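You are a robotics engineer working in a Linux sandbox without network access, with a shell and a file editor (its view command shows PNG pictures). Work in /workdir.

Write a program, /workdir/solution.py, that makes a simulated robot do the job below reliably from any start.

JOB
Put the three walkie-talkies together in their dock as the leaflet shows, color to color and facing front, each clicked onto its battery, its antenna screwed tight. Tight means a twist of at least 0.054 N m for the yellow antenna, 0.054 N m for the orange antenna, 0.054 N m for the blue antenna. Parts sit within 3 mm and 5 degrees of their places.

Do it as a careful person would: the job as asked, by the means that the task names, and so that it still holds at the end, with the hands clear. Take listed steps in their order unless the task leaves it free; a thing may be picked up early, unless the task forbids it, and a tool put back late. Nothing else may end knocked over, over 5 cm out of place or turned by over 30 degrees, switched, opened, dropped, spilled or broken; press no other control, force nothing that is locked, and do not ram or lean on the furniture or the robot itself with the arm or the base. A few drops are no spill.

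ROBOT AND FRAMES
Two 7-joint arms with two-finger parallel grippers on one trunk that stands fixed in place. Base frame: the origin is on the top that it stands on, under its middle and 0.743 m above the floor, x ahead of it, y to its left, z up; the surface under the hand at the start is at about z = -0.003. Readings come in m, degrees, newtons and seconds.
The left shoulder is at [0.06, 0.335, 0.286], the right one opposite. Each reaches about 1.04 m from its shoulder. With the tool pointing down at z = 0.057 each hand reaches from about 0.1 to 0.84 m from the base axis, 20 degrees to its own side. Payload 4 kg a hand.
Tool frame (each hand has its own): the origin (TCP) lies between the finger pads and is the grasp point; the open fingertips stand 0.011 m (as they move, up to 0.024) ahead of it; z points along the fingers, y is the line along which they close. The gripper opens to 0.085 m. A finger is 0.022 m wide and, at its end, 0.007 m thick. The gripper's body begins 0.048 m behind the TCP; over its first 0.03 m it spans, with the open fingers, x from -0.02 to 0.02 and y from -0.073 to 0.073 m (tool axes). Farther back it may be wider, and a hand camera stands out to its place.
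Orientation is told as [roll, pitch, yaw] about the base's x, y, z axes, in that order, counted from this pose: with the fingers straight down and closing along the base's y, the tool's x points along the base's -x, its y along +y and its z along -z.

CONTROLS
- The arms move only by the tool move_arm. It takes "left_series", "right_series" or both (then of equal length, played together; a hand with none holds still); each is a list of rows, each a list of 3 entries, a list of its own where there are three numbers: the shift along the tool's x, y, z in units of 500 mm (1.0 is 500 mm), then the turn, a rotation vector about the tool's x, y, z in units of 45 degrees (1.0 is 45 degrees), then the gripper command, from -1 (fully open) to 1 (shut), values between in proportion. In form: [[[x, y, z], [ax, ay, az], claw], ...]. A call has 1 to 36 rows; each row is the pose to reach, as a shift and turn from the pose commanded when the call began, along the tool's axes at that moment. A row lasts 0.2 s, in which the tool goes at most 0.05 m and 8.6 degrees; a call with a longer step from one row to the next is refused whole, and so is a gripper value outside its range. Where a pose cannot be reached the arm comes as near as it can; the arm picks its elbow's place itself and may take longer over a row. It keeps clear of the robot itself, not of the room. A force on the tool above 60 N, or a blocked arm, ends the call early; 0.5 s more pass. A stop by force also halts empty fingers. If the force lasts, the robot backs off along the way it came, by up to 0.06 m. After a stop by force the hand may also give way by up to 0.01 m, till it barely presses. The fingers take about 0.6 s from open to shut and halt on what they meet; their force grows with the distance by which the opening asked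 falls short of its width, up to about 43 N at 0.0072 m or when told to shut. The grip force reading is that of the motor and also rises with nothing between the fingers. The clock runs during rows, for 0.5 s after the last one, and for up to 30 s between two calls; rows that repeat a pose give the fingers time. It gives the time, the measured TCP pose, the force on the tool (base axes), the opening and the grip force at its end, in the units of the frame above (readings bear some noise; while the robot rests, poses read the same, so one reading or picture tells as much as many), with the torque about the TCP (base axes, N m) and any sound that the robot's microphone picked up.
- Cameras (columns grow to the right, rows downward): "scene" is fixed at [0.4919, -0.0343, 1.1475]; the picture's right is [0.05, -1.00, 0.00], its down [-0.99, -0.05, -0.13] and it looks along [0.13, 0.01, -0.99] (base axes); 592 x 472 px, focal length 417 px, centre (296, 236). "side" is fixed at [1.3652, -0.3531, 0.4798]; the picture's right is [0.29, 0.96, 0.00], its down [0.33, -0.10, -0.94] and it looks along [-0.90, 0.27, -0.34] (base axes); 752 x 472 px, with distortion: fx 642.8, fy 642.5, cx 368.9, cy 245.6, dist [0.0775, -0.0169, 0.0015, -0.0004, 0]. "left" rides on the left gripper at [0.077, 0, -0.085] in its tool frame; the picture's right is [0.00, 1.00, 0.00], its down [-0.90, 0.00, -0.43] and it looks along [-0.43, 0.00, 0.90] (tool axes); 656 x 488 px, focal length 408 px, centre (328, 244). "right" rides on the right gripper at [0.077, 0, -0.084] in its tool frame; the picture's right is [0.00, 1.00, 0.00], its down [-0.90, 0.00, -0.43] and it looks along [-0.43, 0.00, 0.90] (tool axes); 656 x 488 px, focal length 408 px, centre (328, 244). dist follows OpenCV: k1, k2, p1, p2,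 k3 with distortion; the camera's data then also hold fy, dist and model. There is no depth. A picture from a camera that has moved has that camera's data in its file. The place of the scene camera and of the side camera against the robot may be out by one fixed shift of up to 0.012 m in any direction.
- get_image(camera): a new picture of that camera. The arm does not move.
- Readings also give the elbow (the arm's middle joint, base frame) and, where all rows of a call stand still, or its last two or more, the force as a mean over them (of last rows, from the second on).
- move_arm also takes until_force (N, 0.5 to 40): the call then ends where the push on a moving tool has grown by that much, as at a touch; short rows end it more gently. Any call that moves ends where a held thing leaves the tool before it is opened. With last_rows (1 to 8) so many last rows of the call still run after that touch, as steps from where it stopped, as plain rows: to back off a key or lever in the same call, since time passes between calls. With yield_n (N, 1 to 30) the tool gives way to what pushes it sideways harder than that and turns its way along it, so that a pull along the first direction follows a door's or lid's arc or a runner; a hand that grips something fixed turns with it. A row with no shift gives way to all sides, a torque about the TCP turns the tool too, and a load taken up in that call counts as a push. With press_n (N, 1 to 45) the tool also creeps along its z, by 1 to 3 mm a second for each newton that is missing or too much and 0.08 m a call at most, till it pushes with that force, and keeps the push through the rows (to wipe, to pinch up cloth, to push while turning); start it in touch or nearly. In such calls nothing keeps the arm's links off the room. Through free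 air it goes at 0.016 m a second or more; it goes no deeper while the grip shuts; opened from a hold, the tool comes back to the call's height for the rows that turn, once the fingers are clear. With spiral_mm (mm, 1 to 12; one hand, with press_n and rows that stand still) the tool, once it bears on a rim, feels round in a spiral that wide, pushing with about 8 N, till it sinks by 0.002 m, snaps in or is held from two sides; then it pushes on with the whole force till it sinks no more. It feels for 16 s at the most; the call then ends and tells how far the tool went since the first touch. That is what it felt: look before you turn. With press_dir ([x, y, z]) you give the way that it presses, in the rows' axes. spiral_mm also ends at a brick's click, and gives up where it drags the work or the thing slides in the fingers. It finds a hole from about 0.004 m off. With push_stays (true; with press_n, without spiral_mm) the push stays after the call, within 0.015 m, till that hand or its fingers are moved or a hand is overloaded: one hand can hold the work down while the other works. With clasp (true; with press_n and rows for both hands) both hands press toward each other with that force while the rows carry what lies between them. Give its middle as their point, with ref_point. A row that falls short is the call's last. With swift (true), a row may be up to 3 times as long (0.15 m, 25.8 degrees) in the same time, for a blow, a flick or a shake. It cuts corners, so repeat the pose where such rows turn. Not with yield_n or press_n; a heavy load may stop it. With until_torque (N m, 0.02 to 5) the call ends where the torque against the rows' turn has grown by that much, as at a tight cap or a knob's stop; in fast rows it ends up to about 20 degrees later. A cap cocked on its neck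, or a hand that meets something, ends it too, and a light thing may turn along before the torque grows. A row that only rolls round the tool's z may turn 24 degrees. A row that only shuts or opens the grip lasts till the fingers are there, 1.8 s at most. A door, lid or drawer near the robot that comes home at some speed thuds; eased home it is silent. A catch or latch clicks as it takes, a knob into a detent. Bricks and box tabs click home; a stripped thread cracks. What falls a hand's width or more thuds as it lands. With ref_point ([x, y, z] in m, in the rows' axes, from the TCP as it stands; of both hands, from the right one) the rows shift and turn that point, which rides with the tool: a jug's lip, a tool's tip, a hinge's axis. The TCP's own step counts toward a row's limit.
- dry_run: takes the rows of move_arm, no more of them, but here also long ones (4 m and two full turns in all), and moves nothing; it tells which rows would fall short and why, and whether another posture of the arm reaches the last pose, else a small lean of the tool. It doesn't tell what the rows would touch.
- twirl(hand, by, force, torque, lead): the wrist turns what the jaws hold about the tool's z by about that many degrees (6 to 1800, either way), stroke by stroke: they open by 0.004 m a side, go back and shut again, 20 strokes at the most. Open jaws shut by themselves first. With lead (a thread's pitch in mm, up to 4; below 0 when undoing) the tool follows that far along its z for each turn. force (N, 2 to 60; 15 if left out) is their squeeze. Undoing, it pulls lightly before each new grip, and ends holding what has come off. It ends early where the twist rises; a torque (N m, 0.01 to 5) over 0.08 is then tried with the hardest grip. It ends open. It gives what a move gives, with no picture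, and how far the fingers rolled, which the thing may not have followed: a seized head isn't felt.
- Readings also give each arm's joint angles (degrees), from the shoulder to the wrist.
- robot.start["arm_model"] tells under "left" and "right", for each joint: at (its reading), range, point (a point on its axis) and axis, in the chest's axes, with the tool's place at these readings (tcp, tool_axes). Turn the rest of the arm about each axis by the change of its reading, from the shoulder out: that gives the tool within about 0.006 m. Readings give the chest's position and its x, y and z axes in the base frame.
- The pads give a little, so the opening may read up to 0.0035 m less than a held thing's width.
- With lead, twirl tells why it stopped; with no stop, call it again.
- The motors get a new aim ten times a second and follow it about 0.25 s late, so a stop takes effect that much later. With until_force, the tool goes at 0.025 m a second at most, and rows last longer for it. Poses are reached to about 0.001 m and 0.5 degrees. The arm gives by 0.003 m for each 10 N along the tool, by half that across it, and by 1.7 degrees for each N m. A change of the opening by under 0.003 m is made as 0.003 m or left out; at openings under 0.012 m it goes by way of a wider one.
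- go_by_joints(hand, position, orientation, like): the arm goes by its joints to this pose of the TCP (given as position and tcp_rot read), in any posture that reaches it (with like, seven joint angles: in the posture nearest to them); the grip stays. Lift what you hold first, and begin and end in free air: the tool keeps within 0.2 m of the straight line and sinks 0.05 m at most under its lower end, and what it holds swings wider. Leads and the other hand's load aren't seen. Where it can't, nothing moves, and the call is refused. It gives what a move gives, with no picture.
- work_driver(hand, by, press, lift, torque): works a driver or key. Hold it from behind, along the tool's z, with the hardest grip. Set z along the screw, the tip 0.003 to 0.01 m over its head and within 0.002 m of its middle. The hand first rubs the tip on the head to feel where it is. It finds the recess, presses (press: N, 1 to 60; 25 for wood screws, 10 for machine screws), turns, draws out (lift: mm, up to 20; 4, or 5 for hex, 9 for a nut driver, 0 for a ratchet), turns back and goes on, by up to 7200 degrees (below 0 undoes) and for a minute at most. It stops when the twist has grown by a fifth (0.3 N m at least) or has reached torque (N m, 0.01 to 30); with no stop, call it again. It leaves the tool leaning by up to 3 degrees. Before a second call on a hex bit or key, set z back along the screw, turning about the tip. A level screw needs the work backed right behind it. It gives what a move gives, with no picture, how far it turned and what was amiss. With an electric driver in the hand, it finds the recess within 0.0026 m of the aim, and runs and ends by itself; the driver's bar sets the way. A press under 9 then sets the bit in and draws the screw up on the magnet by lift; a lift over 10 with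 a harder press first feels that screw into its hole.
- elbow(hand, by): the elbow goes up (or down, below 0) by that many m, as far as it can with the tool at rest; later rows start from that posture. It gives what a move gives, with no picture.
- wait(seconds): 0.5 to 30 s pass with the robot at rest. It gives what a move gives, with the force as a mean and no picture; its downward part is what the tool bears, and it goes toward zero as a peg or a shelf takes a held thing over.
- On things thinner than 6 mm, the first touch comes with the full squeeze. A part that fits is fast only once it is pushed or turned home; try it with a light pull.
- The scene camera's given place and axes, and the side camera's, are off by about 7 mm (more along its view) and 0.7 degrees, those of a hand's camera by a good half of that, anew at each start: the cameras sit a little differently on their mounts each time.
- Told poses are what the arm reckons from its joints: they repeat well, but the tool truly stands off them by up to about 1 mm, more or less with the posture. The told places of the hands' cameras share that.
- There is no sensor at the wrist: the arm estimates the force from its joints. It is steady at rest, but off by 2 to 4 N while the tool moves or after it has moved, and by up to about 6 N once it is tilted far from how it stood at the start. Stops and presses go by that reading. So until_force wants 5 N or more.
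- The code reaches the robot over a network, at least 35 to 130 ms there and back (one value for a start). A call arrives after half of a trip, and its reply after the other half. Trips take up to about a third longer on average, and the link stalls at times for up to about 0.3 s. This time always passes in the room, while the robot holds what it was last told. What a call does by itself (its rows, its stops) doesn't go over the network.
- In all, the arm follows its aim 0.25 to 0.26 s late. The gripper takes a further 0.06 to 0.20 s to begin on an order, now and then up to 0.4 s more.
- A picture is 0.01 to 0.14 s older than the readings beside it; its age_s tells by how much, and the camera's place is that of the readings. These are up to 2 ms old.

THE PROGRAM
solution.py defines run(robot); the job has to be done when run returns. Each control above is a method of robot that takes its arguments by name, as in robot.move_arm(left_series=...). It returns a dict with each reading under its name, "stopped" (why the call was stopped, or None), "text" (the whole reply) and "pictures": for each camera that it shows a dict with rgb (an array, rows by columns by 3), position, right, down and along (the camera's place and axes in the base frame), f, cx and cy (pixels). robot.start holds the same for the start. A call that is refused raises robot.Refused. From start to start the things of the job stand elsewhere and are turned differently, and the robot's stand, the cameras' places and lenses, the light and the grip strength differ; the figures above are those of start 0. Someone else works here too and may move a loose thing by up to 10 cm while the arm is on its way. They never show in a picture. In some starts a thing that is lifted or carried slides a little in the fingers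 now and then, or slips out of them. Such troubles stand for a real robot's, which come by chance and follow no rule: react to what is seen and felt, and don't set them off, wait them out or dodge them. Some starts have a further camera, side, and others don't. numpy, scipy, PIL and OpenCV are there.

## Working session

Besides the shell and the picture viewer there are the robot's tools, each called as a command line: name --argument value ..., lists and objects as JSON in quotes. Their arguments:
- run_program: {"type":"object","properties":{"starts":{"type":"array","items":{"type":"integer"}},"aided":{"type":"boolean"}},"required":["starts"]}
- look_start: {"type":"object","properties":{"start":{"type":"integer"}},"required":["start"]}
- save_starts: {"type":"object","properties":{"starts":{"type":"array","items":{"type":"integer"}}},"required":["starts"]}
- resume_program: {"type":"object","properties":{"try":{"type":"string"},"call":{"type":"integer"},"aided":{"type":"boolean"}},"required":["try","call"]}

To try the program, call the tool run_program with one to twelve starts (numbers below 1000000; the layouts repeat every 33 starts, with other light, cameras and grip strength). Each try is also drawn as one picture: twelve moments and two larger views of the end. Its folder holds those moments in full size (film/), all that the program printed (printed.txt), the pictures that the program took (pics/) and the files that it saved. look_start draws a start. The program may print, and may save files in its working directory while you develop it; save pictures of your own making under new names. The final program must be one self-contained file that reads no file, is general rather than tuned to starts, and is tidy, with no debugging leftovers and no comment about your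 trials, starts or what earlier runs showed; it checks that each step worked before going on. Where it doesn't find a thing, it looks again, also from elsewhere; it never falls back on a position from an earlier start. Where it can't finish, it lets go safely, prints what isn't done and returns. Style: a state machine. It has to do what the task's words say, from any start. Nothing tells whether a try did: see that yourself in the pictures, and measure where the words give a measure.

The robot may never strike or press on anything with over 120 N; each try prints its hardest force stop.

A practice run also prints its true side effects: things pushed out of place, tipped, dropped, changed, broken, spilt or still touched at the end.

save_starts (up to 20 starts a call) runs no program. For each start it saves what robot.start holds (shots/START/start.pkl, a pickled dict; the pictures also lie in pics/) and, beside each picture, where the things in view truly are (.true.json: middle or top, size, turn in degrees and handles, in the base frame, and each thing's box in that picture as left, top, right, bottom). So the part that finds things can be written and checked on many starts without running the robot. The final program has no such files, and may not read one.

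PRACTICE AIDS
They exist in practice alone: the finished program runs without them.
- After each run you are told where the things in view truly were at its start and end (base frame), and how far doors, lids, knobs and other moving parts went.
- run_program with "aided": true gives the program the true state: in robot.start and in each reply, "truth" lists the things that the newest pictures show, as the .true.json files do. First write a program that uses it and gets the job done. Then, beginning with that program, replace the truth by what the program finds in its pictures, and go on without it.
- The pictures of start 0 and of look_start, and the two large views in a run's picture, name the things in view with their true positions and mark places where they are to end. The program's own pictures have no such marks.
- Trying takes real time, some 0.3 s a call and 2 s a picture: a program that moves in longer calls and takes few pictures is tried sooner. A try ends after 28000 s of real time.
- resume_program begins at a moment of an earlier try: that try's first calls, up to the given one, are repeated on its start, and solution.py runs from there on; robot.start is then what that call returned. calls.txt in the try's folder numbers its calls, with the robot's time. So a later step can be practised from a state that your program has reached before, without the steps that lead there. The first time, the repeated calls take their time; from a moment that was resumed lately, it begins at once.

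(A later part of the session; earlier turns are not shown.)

run_program --starts '[48,101,108,111,112,113,115,116,117,118]' --aided true

```text
start 48: the program ran to its end; ended at 29 s after 18 calls; force stops 0; side effects: none; picture: runs/022_start48/film.png
truly, at the start (base frame, m): yellow battery middle [0.99, -0.514, 0.034], turned 145.0 degrees; orange battery middle [0.922, -0.504, 0.034], turned 86.0 degrees; blue battery middle [1.091, -0.515, 0.034], turned 86.0 degrees; yellow walkie-talkie middle [0.951, -0.042, 0.047], turned 78.0 degrees; yellow antenna middle [1.086, -0.595, 0.039], turned 86.0 degrees; orange walkie-talkie middle [1.057, -0.016, 0.017], turned 46.0 degrees; orange antenna middle [1.001, -0.59, 0.039], turned 86.0 degrees; blue walkie-talkie middle [1.117, -0.078, 0.047], turned 78.0 degrees; blue antenna middle [0.916, -0.584, 0.039], turned 86.0 degrees; walkie-talkie leaflet middle [0.67, -0.576, 0.13], turned 87.0 degrees; sticker roll middle [0.166, 0.396, 0.011], turned 84.0 degrees
truly, at the end (base frame, m): yellow battery middle [0.99, -0.514, 0.034], turned 145.0 degrees; orange battery middle [0.922, -0.504, 0.034], turned 86.0 degrees; blue battery middle [1.091, -0.515, 0.034], turned 86.0 degrees; yellow walkie-talkie middle [0.951, -0.042, 0.047], turned 78.0 degrees; yellow antenna middle [1.086, -0.595, 0.039], turned 86.0 degrees; orange walkie-talkie middle [1.057, -0.016, 0.017], turned 46.0 degrees; orange antenna middle [1.001, -0.59, 0.039], turned 86.0 degrees; blue walkie-talkie middle [1.117, -0.078, 0.047], turned 78.0 degrees; blue antenna middle [0.916, -0.584, 0.039], turned 86.0 degrees
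The dock stands too far away for a hand to get over it.
Not done: yellow battery, orange battery, blue battery, yellow radio, orange radio, blue radio, yellow antenna, orange antenna, blue antenna.
sim 29 real 46 cpu 2

start 101: the program ran to its end; ended at 837 s after 526 calls; force stops 0; side effects: none; picture: runs/022_start101/film.png
truly, at the start (base frame, m): yellow battery middle [0.567, -0.058, 0.036], turned 91.0 degrees; orange battery middle [0.482, -0.059, 0.036], turned 91.0 degrees; blue battery middle [0.665, -0.072, 0.036], turned -150.0 degrees; yellow walkie-talkie middle [0.475, 0.546, 0.019], turned 91.0 degrees; yellow antenna middle [0.654, -0.137, 0.041], turned 91.0 degrees; orange walkie-talkie middle [0.552, 0.56, 0.049], turned 76.0 degrees; orange antenna middle [0.569, -0.138, 0.041], turned 91.0 degrees; blue walkie-talkie middle [0.619, 0.48, 0.049], turned 76.0 degrees; blue antenna middle [0.484, -0.139, 0.041], turned 91.0 degrees; walkie-talkie dock middle [0.492, 0.195, 0.02], turned 89.0 degrees; walkie-talkie leaflet middle [0.23, -0.046, 0.132], turned 84.0 degrees; battery tray middle [0.568, -0.093, 0.007], turned 91.0 degrees
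truly, at the end (base frame, m): yellow battery middle [0.487, 0.107, 0.046], turned 87.0 degrees; orange battery middle [0.49, 0.194, 0.046], turned 87.0 degrees; blue battery middle [0.493, 0.282, 0.046], turned 87.0 degrees; yellow walkie-talkie middle [0.487, 0.107, 0.117], turned 87.0 degrees; yellow antenna middle [0.486, 0.092, 0.191], turned -152.0 degrees; orange walkie-talkie middle [0.49, 0.194, 0.117], turned 87.0 degrees; orange antenna middle [0.489, 0.179, 0.191], turned 98.0 degrees; blue walkie-talkie middle [0.493, 0.282, 0.117], turned 87.0 degrees; blue antenna middle [0.492, 0.267, 0.191], turned 166.0 degrees
insert: the dock is not where it was
insert: the dock is not where it was
pick: the blue battery is not where it was
insert: the dock is not where it was
insert: the dock is not where it was
insert: the dock is not where it was
insert: the dock is not where it was
insert: the dock is not where it was
The blue antenna holds a twist of 0.16 N m.
The yellow antenna holds a twist of 0.13 N m.
The orange antenna holds a twist of 0.12 N m.
All three walkie-talkies are assembled.
sim 837 real 1454 cpu 75

start 108: the program ran to its end; ended at 877 s after 488 calls; force stops 0; side effects: none; picture: runs/022_start108/film.png
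truly, at the start (base frame, m): yellow battery middle [0.548, -0.165, 0.029], turned -20.0 degrees; orange battery middle [0.484, -0.242, 0.029], turned 135.0 degrees; blue battery middle [0.604, -0.121, 0.029], turned 135.0 degrees; yellow walkie-talkie middle [0.151, 0.103, 0.042], turned 136.0 degrees; yellow antenna middle [0.661, -0.178, 0.034], turned 135.0 degrees; orange walkie-talkie middle [0.189, 0.189, 0.012], turned -61.0 degrees; orange antenna middle [0.601, -0.238, 0.034], turned 135.0 degrees; blue walkie-talkie middle [0.275, 0.21, 0.012], turned -55.0 degrees; blue antenna middle [0.541, -0.298, 0.034], turned 135.0 degrees; walkie-talkie leaflet middle [0.394, -0.465, 0.125], turned 131.0 degrees; battery tray middle [0.569, -0.206, 0.0], turned 135.0 degrees; walkie-talkie dock middle [0.328, -0.054, 0.013], turned 134.0 degrees
truly, at the end (base frame, m): yellow battery middle [0.389, -0.117, 0.039], turned 133.0 degrees; orange battery middle [0.328, -0.054, 0.039], turned 133.0 degrees; blue battery middle [0.266, 0.009, 0.039], turned 133.0 degrees; yellow walkie-talkie middle [0.389, -0.117, 0.111], turned 133.0 degrees; yellow antenna middle [0.4, -0.128, 0.184], turned -122.0 degrees; orange walkie-talkie middle [0.328, -0.054, 0.111], turned 134.0 degrees; orange antenna middle [0.338, -0.065, 0.184], turned -112.0 degrees; blue walkie-talkie middle [0.266, 0.009, 0.111], turned 133.0 degrees; blue antenna middle [0.277, -0.002, 0.184], turned -101.0 degrees; walkie-talkie leaflet middle [0.394, -0.465, 0.125], turned 131.0 degrees
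pick: the blue battery is not where it was
insert: the dock is not where it was
insert: the dock is not where it was
pick: the blue antenna is not where it was
The blue antenna holds a twist of 0.16 N m.
pick: the orange antenna is not where it was
pick: the orange antenna is not where it was
The orange antenna holds a twist of 0.19 N m.
pick: the yellow antenna is not where it was
The yellow antenna holds a twist of 0.12 N m.
All three walkie-talkies are assembled.
sim 877 real 1428 cpu 95

start 111: the program ran to its end; ended at 856 s after 488 calls; force stops 0; side effects: none; picture: runs/022_start111/film.png
truly, at the start (base frame, m): yellow battery middle [0.525, -0.117, 0.032], turned 80.0 degrees; orange battery middle [0.445, -0.09, 0.032], turned 41.0 degrees; blue battery middle [0.609, -0.132, 0.032], turned 80.0 degrees; yellow walkie-talkie middle [0.451, 0.408, 0.045], turned 93.0 degrees; yellow antenna middle [0.596, -0.211, 0.036], turned 80.0 degrees; orange walkie-talkie middle [0.524, 0.452, 0.015], turned -162.0 degrees; orange antenna middle [0.512, -0.196, 0.036], turned 80.0 degrees; blue walkie-talkie middle [0.621, 0.418, 0.045], turned 93.0 degrees; blue antenna middle [0.428, -0.182, 0.036], turned 80.0 degrees; walkie-talkie dock middle [0.469, 0.167, 0.016], turned 88.0 degrees; walkie-talkie leaflet middle [0.251, -0.097, 0.127], turned 86.0 degrees; battery tray middle [0.52, -0.152, 0.003], turned 80.0 degrees; walkie-talkie tray middle [0.534, 0.443, 0.001], turned 93.0 degrees
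truly, at the end (base frame, m): yellow battery middle [0.466, 0.08, 0.042], turned 86.0 degrees; orange battery middle [0.469, 0.168, 0.042], turned 86.0 degrees; blue battery middle [0.473, 0.255, 0.042], turned 87.0 degrees; yellow walkie-talkie middle [0.466, 0.08, 0.113], turned 86.0 degrees; yellow antenna middle [0.465, 0.065, 0.187], turned -164.0 degrees; orange walkie-talkie middle [0.469, 0.168, 0.113], turned 87.0 degrees; orange antenna middle [0.468, 0.153, 0.187], turned -166.0 degrees; blue walkie-talkie middle [0.473, 0.255, 0.113], turned 87.0 degrees; blue antenna middle [0.472, 0.24, 0.187], turned -58.0 degrees
pick: the orange battery is not where it was
pick: the yellow battery is not where it was
insert: the dock is not where it was
insert: the dock is not where it was
pick: the blue battery is not where it was
pick: the blue battery is not where it was
pick: the yellow radio is not where it was
pick: the blue radio slipped out of the grasp
insert: the blue antenna slipped out of the grasp
The yellow antenna holds a twist of 0.20 N m.
pick: the orange antenna is not where it was
The orange antenna holds a twist of 0.12 N m.
The blue antenna holds a twist of 0.15 N m.
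All three walkie-talkies are assembled.
sim 856 real 1426 cpu 95

start 112: the program ran to its end; ended at 1154 s after 740 calls; force stops 2, the hardest at 68 N; side effects: none; picture: runs/022_start112/film.png
truly, at the start (base frame, m): yellow battery middle [0.662, -0.203, 0.031], turned 136.0 degrees; orange battery middle [0.599, -0.282, 0.031], turned 130.0 degrees; blue battery middle [0.721, -0.141, 0.031], turned 136.0 degrees; yellow walkie-talkie middle [0.16, 0.104, 0.044], turned 142.0 degrees; yellow antenna middle [0.779, -0.196, 0.036], turned 136.0 degrees; orange walkie-talkie middle [0.166, 0.208, 0.044], turned 142.0 degrees; orange antenna middle [0.72, -0.258, 0.036], turned 136.0 degrees; blue walkie-talkie middle [0.265, 0.237, 0.044], turned 142.0 degrees; blue antenna middle [0.662, -0.319, 0.036], turned 136.0 degrees; walkie-talkie leaflet middle [0.473, -0.474, 0.127], turned 153.0 degrees; walkie-talkie dock middle [0.397, -0.053, 0.015], turned 140.0 degrees; battery tray middle [0.688, -0.227, 0.002], turned 136.0 degrees
truly, at the end (base frame, m): yellow battery middle [0.455, -0.11, 0.041], turned 153.0 degrees; orange battery middle [0.297, -0.032, 0.041], turned 153.0 degrees; blue battery middle [0.438, 0.036, 0.027], turned 0.0 degrees; yellow walkie-talkie middle [0.455, -0.11, 0.112], turned 152.0 degrees; yellow antenna middle [0.468, -0.117, 0.186], turned -152.0 degrees; orange walkie-talkie middle [0.325, -0.18, 0.04], turned 30.0 degrees; orange antenna middle [0.72, -0.258, 0.036], turned 136.0 degrees; blue walkie-talkie middle [0.265, 0.237, 0.044], turned 142.0 degrees; blue antenna middle [0.662, -0.319, 0.036], turned 136.0 degrees; walkie-talkie leaflet middle [0.473, -0.474, 0.127],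 turned 153.0 degrees
insert: the dock is not where it was
The blue battery does not get into its seat; it is set down and taken anew.
insert: the dock is not where it was
insert: the dock is not where it was
insert: the right arm was stopped: stopped in row 1 (right hand): the force on the tool passed its limit at 60 N (the readings are from after the stop); the commanded pose is now the measured one
insert: the right arm was stopped: stopped in row 1 (right hand): the force on the tool passed its limit at 68 N (the readings are from after the stop); the commanded pose is now the measured one
The blue battery does not get into its seat; it is set down and taken anew.
set_down: the blue battery can't be set down at the place chosen
The orange radio does not get into its seat; it is set down and taken anew.
pick: the orange radio is not where it was
The orange radio does not get into its seat; it is set down and taken anew.
The orange radio does not get into its seat; it is set down and taken anew.
The yellow antenna holds a twist of 0.11 N m.
inspect: not in place: orange battery
check: the orange battery is not in its seat
search: the dock is not where it was
search: the dock is not where it was
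search: the dock is not where it was
The orange battery is nowhere to be seen.
Not done: orange battery, blue battery, orange radio, blue radio, orange antenna, blue antenna.
sim 1154 real 1746 cpu 83

start 113: the program ran to its end; ended at 869 s after 511 calls; force stops 0; side effects: none; picture: runs/022_start113/film.png
truly, at the start (base frame, m): yellow battery middle [0.648, -0.239, 0.031], turned 155.0 degrees; orange battery middle [0.612, -0.316, 0.031], turned 155.0 degrees; blue battery middle [0.698, -0.179, 0.031], turned -173.0 degrees; yellow walkie-talkie middle [0.178, 0.102, 0.014], turned 37.0 degrees; yellow antenna middle [0.757, -0.196, 0.036], turned 155.0 degrees; orange walkie-talkie middle [0.214, 0.202, 0.014], turned 164.0 degrees; orange antenna middle [0.72, -0.273, 0.036], turned 155.0 degrees; blue walkie-talkie middle [0.307, 0.213, 0.044], turned 126.0 degrees; blue antenna middle [0.684, -0.35, 0.036], turned 155.0 degrees; walkie-talkie leaflet middle [0.376, -0.477, 0.127], turned 119.0 degrees; battery tray middle [0.68, -0.254, 0.002], turned 155.0 degrees; walkie-talkie dock middle [0.422, -0.083, 0.015], turned 136.0 degrees; walkie-talkie tray middle [0.221, 0.188, 0.0], turned 126.0 degrees
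truly, at the end (base frame, m): yellow battery middle [0.485, -0.145, 0.041], turned 135.0 degrees; orange battery middle [0.422, -0.083, 0.041], turned 135.0 degrees; blue battery middle [0.359, -0.022, 0.041], turned 135.0 degrees; yellow walkie-talkie middle [0.485, -0.145, 0.112], turned 135.0 degrees; yellow antenna middle [0.496, -0.156, 0.186], turned -131.0 degrees; orange walkie-talkie middle [0.422, -0.083, 0.112], turned 135.0 degrees; orange antenna middle [0.432, -0.094, 0.186], turned -100.0 degrees; blue walkie-talkie middle [0.359, -0.022, 0.112], turned 135.0 degrees; blue antenna middle [0.369, -0.033, 0.186], turned -90.0 degrees; walkie-talkie leaflet middle [0.376, -0.477, 0.127], turned 119.0 degrees
insert: the dock is not where it was
insert: the dock is not where it was
insert: the dock is not where it was
insert: the dock is not where it was
insert: the dock is not where it was
pick: the orange radio is not where it was
click: the yellow radio was not heard to click
The blue antenna holds a twist of 0.24 N m.
The orange antenna holds a twist of 0.20 N m.
pick: the yellow antenna is not where it was
pick: the yellow antenna is not where it was
The yellow antenna holds a twist of 0.17 N m.
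All three walkie-talkies are assembled.
sim 869 real 1412 cpu 81

start 115: the program ran to its end; ended at 958 s after 558 calls; force stops 0; side effects: none; picture: runs/022_start115/film.png
truly, at the start (base frame, m): yellow battery middle [0.678, -0.255, 0.032], turned 109.0 degrees; orange battery middle [0.587, -0.283, 0.032], turned 123.0 degrees; blue battery middle [0.728, -0.19, 0.032], turned 123.0 degrees; yellow walkie-talkie middle [0.243, 0.1, 0.045], turned 133.0 degrees; yellow antenna middle [0.773, -0.256, 0.037], turned 123.0 degrees; orange walkie-talkie middle [0.264, 0.202, 0.045], turned 133.0 degrees; orange antenna middle [0.702, -0.303, 0.037], turned 123.0 degrees; blue walkie-talkie middle [0.367, 0.217, 0.045], turned 133.0 degrees; blue antenna middle [0.631, -0.35, 0.037], turned 123.0 degrees; walkie-talkie leaflet middle [0.388, -0.491, 0.128], turned 130.0 degrees; walkie-talkie dock middle [0.411, -0.061, 0.016], turned 131.0 degrees; battery tray middle [0.677, -0.266, 0.003], turned 123.0 degrees; walkie-talkie tray middle [0.285, 0.18, 0.001], turned 133.0 degrees
truly, at the end (base frame, m): yellow battery middle [0.468, -0.128, 0.042], turned 130.0 degrees; orange battery middle [0.411, -0.062, 0.042], turned 130.0 degrees; blue battery middle [0.353, 0.005, 0.042], turned 130.0 degrees; yellow walkie-talkie middle [0.468, -0.128, 0.113], turned 130.0 degrees; yellow antenna middle [0.478, -0.139, 0.187], turned -166.0 degrees; orange walkie-talkie middle [0.411, -0.062, 0.113], turned 130.0 degrees; orange antenna middle [0.42, -0.073, 0.187], turned -36.0 degrees; blue walkie-talkie middle [0.353, 0.005, 0.113], turned 130.0 degrees; blue antenna middle [0.363, -0.007, 0.187], turned -116.0 degrees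; walkie-talkie leaflet middle [0.388, -0.491, 0.128], turned 130.0 degrees
pick: the orange battery is not where it was
insert: the dock is not where it was
pick: the yellow battery is not where it was
pick: the blue battery is not where it was
pick: the yellow radio is not where it was
insert: the orange radio slipped out of the grasp
insert: the blue radio slipped out of the grasp
pick: the blue radio is not where it was
pick: the blue radio is not where it was
The blue antenna holds a twist of 0.26 N m.
insert: the orange antenna slipped out of the grasp
The yellow antenna holds a twist of 0.22 N m.
pick: the orange antenna is not where it was
The orange antenna holds a twist of 0.24 N m.
All three walkie-talkies are assembled.
sim 958 real 1551 cpu 111

start 116: the program ran to its end; ended at 769 s after 449 calls; force stops 0; side effects: none; picture: runs/022_start116/film.png
truly, at the start (base frame, m): yellow battery middle [0.68, -0.208, 0.029], turned 85.0 degrees; orange battery middle [0.611, -0.247, 0.029], turned 139.0 degrees; blue battery middle [0.749, -0.127, 0.029], turned -4.0 degrees; yellow walkie-talkie middle [0.19, 0.157, 0.012], turned -83.0 degrees; yellow antenna middle [0.784, -0.172, 0.034], turned 139.0 degrees; orange walkie-talkie middle [0.246, 0.235, 0.042], turned 122.0 degrees; orange antenna middle [0.727, -0.236, 0.034], turned 139.0 degrees; blue walkie-talkie middle [0.35, 0.23, 0.042], turned 122.0 degrees; blue antenna middle [0.671, -0.3, 0.034], turned 139.0 degrees; walkie-talkie leaflet middle [0.434, -0.446, 0.125], turned 135.0 degrees; walkie-talkie dock middle [0.446, -0.039, 0.013], turned 135.0 degrees; battery tray middle [0.694, -0.206, 0.0], turned 139.0 degrees
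truly, at the end (base frame, m): yellow battery middle [0.509, -0.101, 0.039], turned 134.0 degrees; orange battery middle [0.446, -0.039, 0.039], turned 134.0 degrees; blue battery middle [0.383, 0.022, 0.039], turned 134.0 degrees; yellow walkie-talkie middle [0.509, -0.101, 0.11], turned 134.0 degrees; yellow antenna middle [0.519, -0.112, 0.184], turned -146.0 degrees; orange walkie-talkie middle [0.446, -0.039, 0.11], turned 134.0 degrees; orange antenna middle [0.457, -0.05, 0.184], turned -116.0 degrees; blue walkie-talkie middle [0.383, 0.022, 0.11], turned 134.0 degrees; blue antenna middle [0.394, 0.012, 0.184], turned -107.0 degrees; walkie-talkie leaflet middle [0.434, -0.446, 0.125], turned 135.0 degrees
pick: the blue battery is not where it was
pick: the blue antenna is not where it was
The blue antenna holds a twist of 0.12 N m.
The orange antenna holds a twist of 0.11 N m.
The yellow antenna holds a twist of 0.15 N m.
All three walkie-talkies are assembled.
sim 768 real 1341 cpu 68

start 117: the program ran to its end; ended at 684 s after 411 calls; force stops 0; side effects: none; picture: runs/022_start117/film.png
truly, at the start (base frame, m): yellow battery middle [0.695, -0.206, 0.036], turned 10.0 degrees; orange battery middle [0.607, -0.264, 0.036], turned 136.0 degrees; blue battery middle [0.724, -0.141, 0.036], turned 136.0 degrees; yellow walkie-talkie middle [0.195, 0.067, 0.049], turned 148.0 degrees; yellow antenna middle [0.782, -0.196, 0.041], turned 136.0 degrees; orange walkie-talkie middle [0.19, 0.17, 0.049], turned 148.0 degrees; orange antenna middle [0.723, -0.257, 0.041], turned 136.0 degrees; blue walkie-talkie middle [0.286, 0.21, 0.049], turned 148.0 degrees; blue antenna middle [0.665, -0.319, 0.041], turned 136.0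 degrees; walkie-talkie leaflet middle [0.436, -0.441, 0.132], turned 124.0 degrees; walkie-talkie dock middle [0.406, -0.073, 0.02], turned 140.0 degrees; battery tray middle [0.691, -0.226, 0.007], turned 136.0 degrees; walkie-talkie tray middle [0.215, 0.154, 0.005], turned 148.0 degrees
truly, at the end (base frame, m): yellow battery middle [0.473, -0.129, 0.046], turned 139.0 degrees; orange battery middle [0.406, -0.073, 0.046], turned 139.0 degrees; blue battery middle [0.338, -0.017, 0.046], turned 139.0 degrees; yellow walkie-talkie middle [0.473, -0.129, 0.117], turned 140.0 degrees; yellow antenna middle [0.485, -0.138, 0.191], turned -144.0 degrees; orange walkie-talkie middle [0.406, -0.073, 0.117], turned 139.0 degrees; orange antenna middle [0.417, -0.082, 0.191], turned -54.0 degrees; blue walkie-talkie middle [0.338, -0.017, 0.117], turned 139.0 degrees; blue antenna middle [0.349, -0.026, 0.191], turned 166.0 degrees; walkie-talkie leaflet middle [0.436, -0.441, 0.132], turned 124.0 degrees
pick: the yellow radio is not where it was
pick: the yellow radio is not where it was
pick: the blue radio is not where it was
pick: the blue antenna is not where it was
The blue antenna holds a twist of 0.16 N m.
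The orange antenna holds a twist of 0.14 N m.
The yellow antenna holds a twist of 0.18 N m.
All three walkie-talkies are assembled.
sim 684 real 1211 cpu 70

start 118: the program ran to its end; ended at 945 s after 530 calls; force stops 0; side effects: none; picture: runs/022_start118/film.png
truly, at the start (base frame, m): yellow battery middle [0.57, -0.131, 0.036], turned 82.0 degrees; orange battery middle [0.486, -0.118, 0.036], turned 82.0 degrees; blue battery middle [0.651, -0.161, 0.036], turned 139.0 degrees; yellow walkie-talkie middle [0.463, 0.423, 0.019], turned 18.0 degrees; yellow antenna middle [0.642, -0.222, 0.04], turned 82.0 degrees; orange walkie-talkie middle [0.575, 0.47, 0.019], turned -177.0 degrees; orange antenna middle [0.558, -0.21, 0.04], turned 82.0 degrees; blue walkie-talkie middle [0.643, 0.458, 0.049], turned 102.0 degrees; blue antenna middle [0.474, -0.198, 0.04], turned 82.0 degrees; walkie-talkie leaflet middle [0.278, -0.227, 0.131], turned 90.0 degrees; battery tray middle [0.564, -0.165, 0.007], turned 82.0 degrees; walkie-talkie dock middle [0.51, 0.12, 0.02], turned 85.0 degrees
truly, at the end (base frame, m): yellow battery middle [0.503, 0.032, 0.046], turned 84.0 degrees; orange battery middle [0.51, 0.12, 0.046], turned 84.0 degrees; blue battery middle [0.517, 0.207, 0.046], turned 84.0 degrees; yellow walkie-talkie middle [0.503, 0.032, 0.117], turned 84.0 degrees; yellow antenna middle [0.501, 0.017, 0.191], turned -174.0 degrees; orange walkie-talkie middle [0.51, 0.12, 0.117], turned 84.0 degrees; orange antenna middle [0.508, 0.105, 0.191], turned -169.0 degrees; blue walkie-talkie middle [0.517, 0.207, 0.117], turned 84.0 degrees; blue antenna middle [0.515, 0.192, 0.191], turned 131.0 degrees
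pick: the orange battery is not where it was
insert: the dock is not where it was
pick: the blue battery is not where it was
insert: the dock is not where it was
pick: the orange radio is not where it was
The blue antenna holds a twist of 0.19 N m.
pick: the yellow antenna is not where it was
The yellow antenna holds a twist of 0.14 N m.
The orange antenna holds a twist of 0.13 N m.
All three walkie-talkies are assembled.
sim 945 real 1567 cpu 84
```

```bash
cd /workdir && ls && wc -l dev/src/*.py
```

```text
dev
pics
runs
shots
solution.py
start0
  121 dev/src/00_head.py
   82 dev/src/10_shapes.py
  274 dev/src/20_vision.py
  214 dev/src/30_finding.py
  199 dev/src/40_arm.py
  201 dev/src/50_scene.py
   96 dev/src/60_plan.py
  170 dev/src/70_hands.py
  380 dev/src/80_job.py
 1737 total
```

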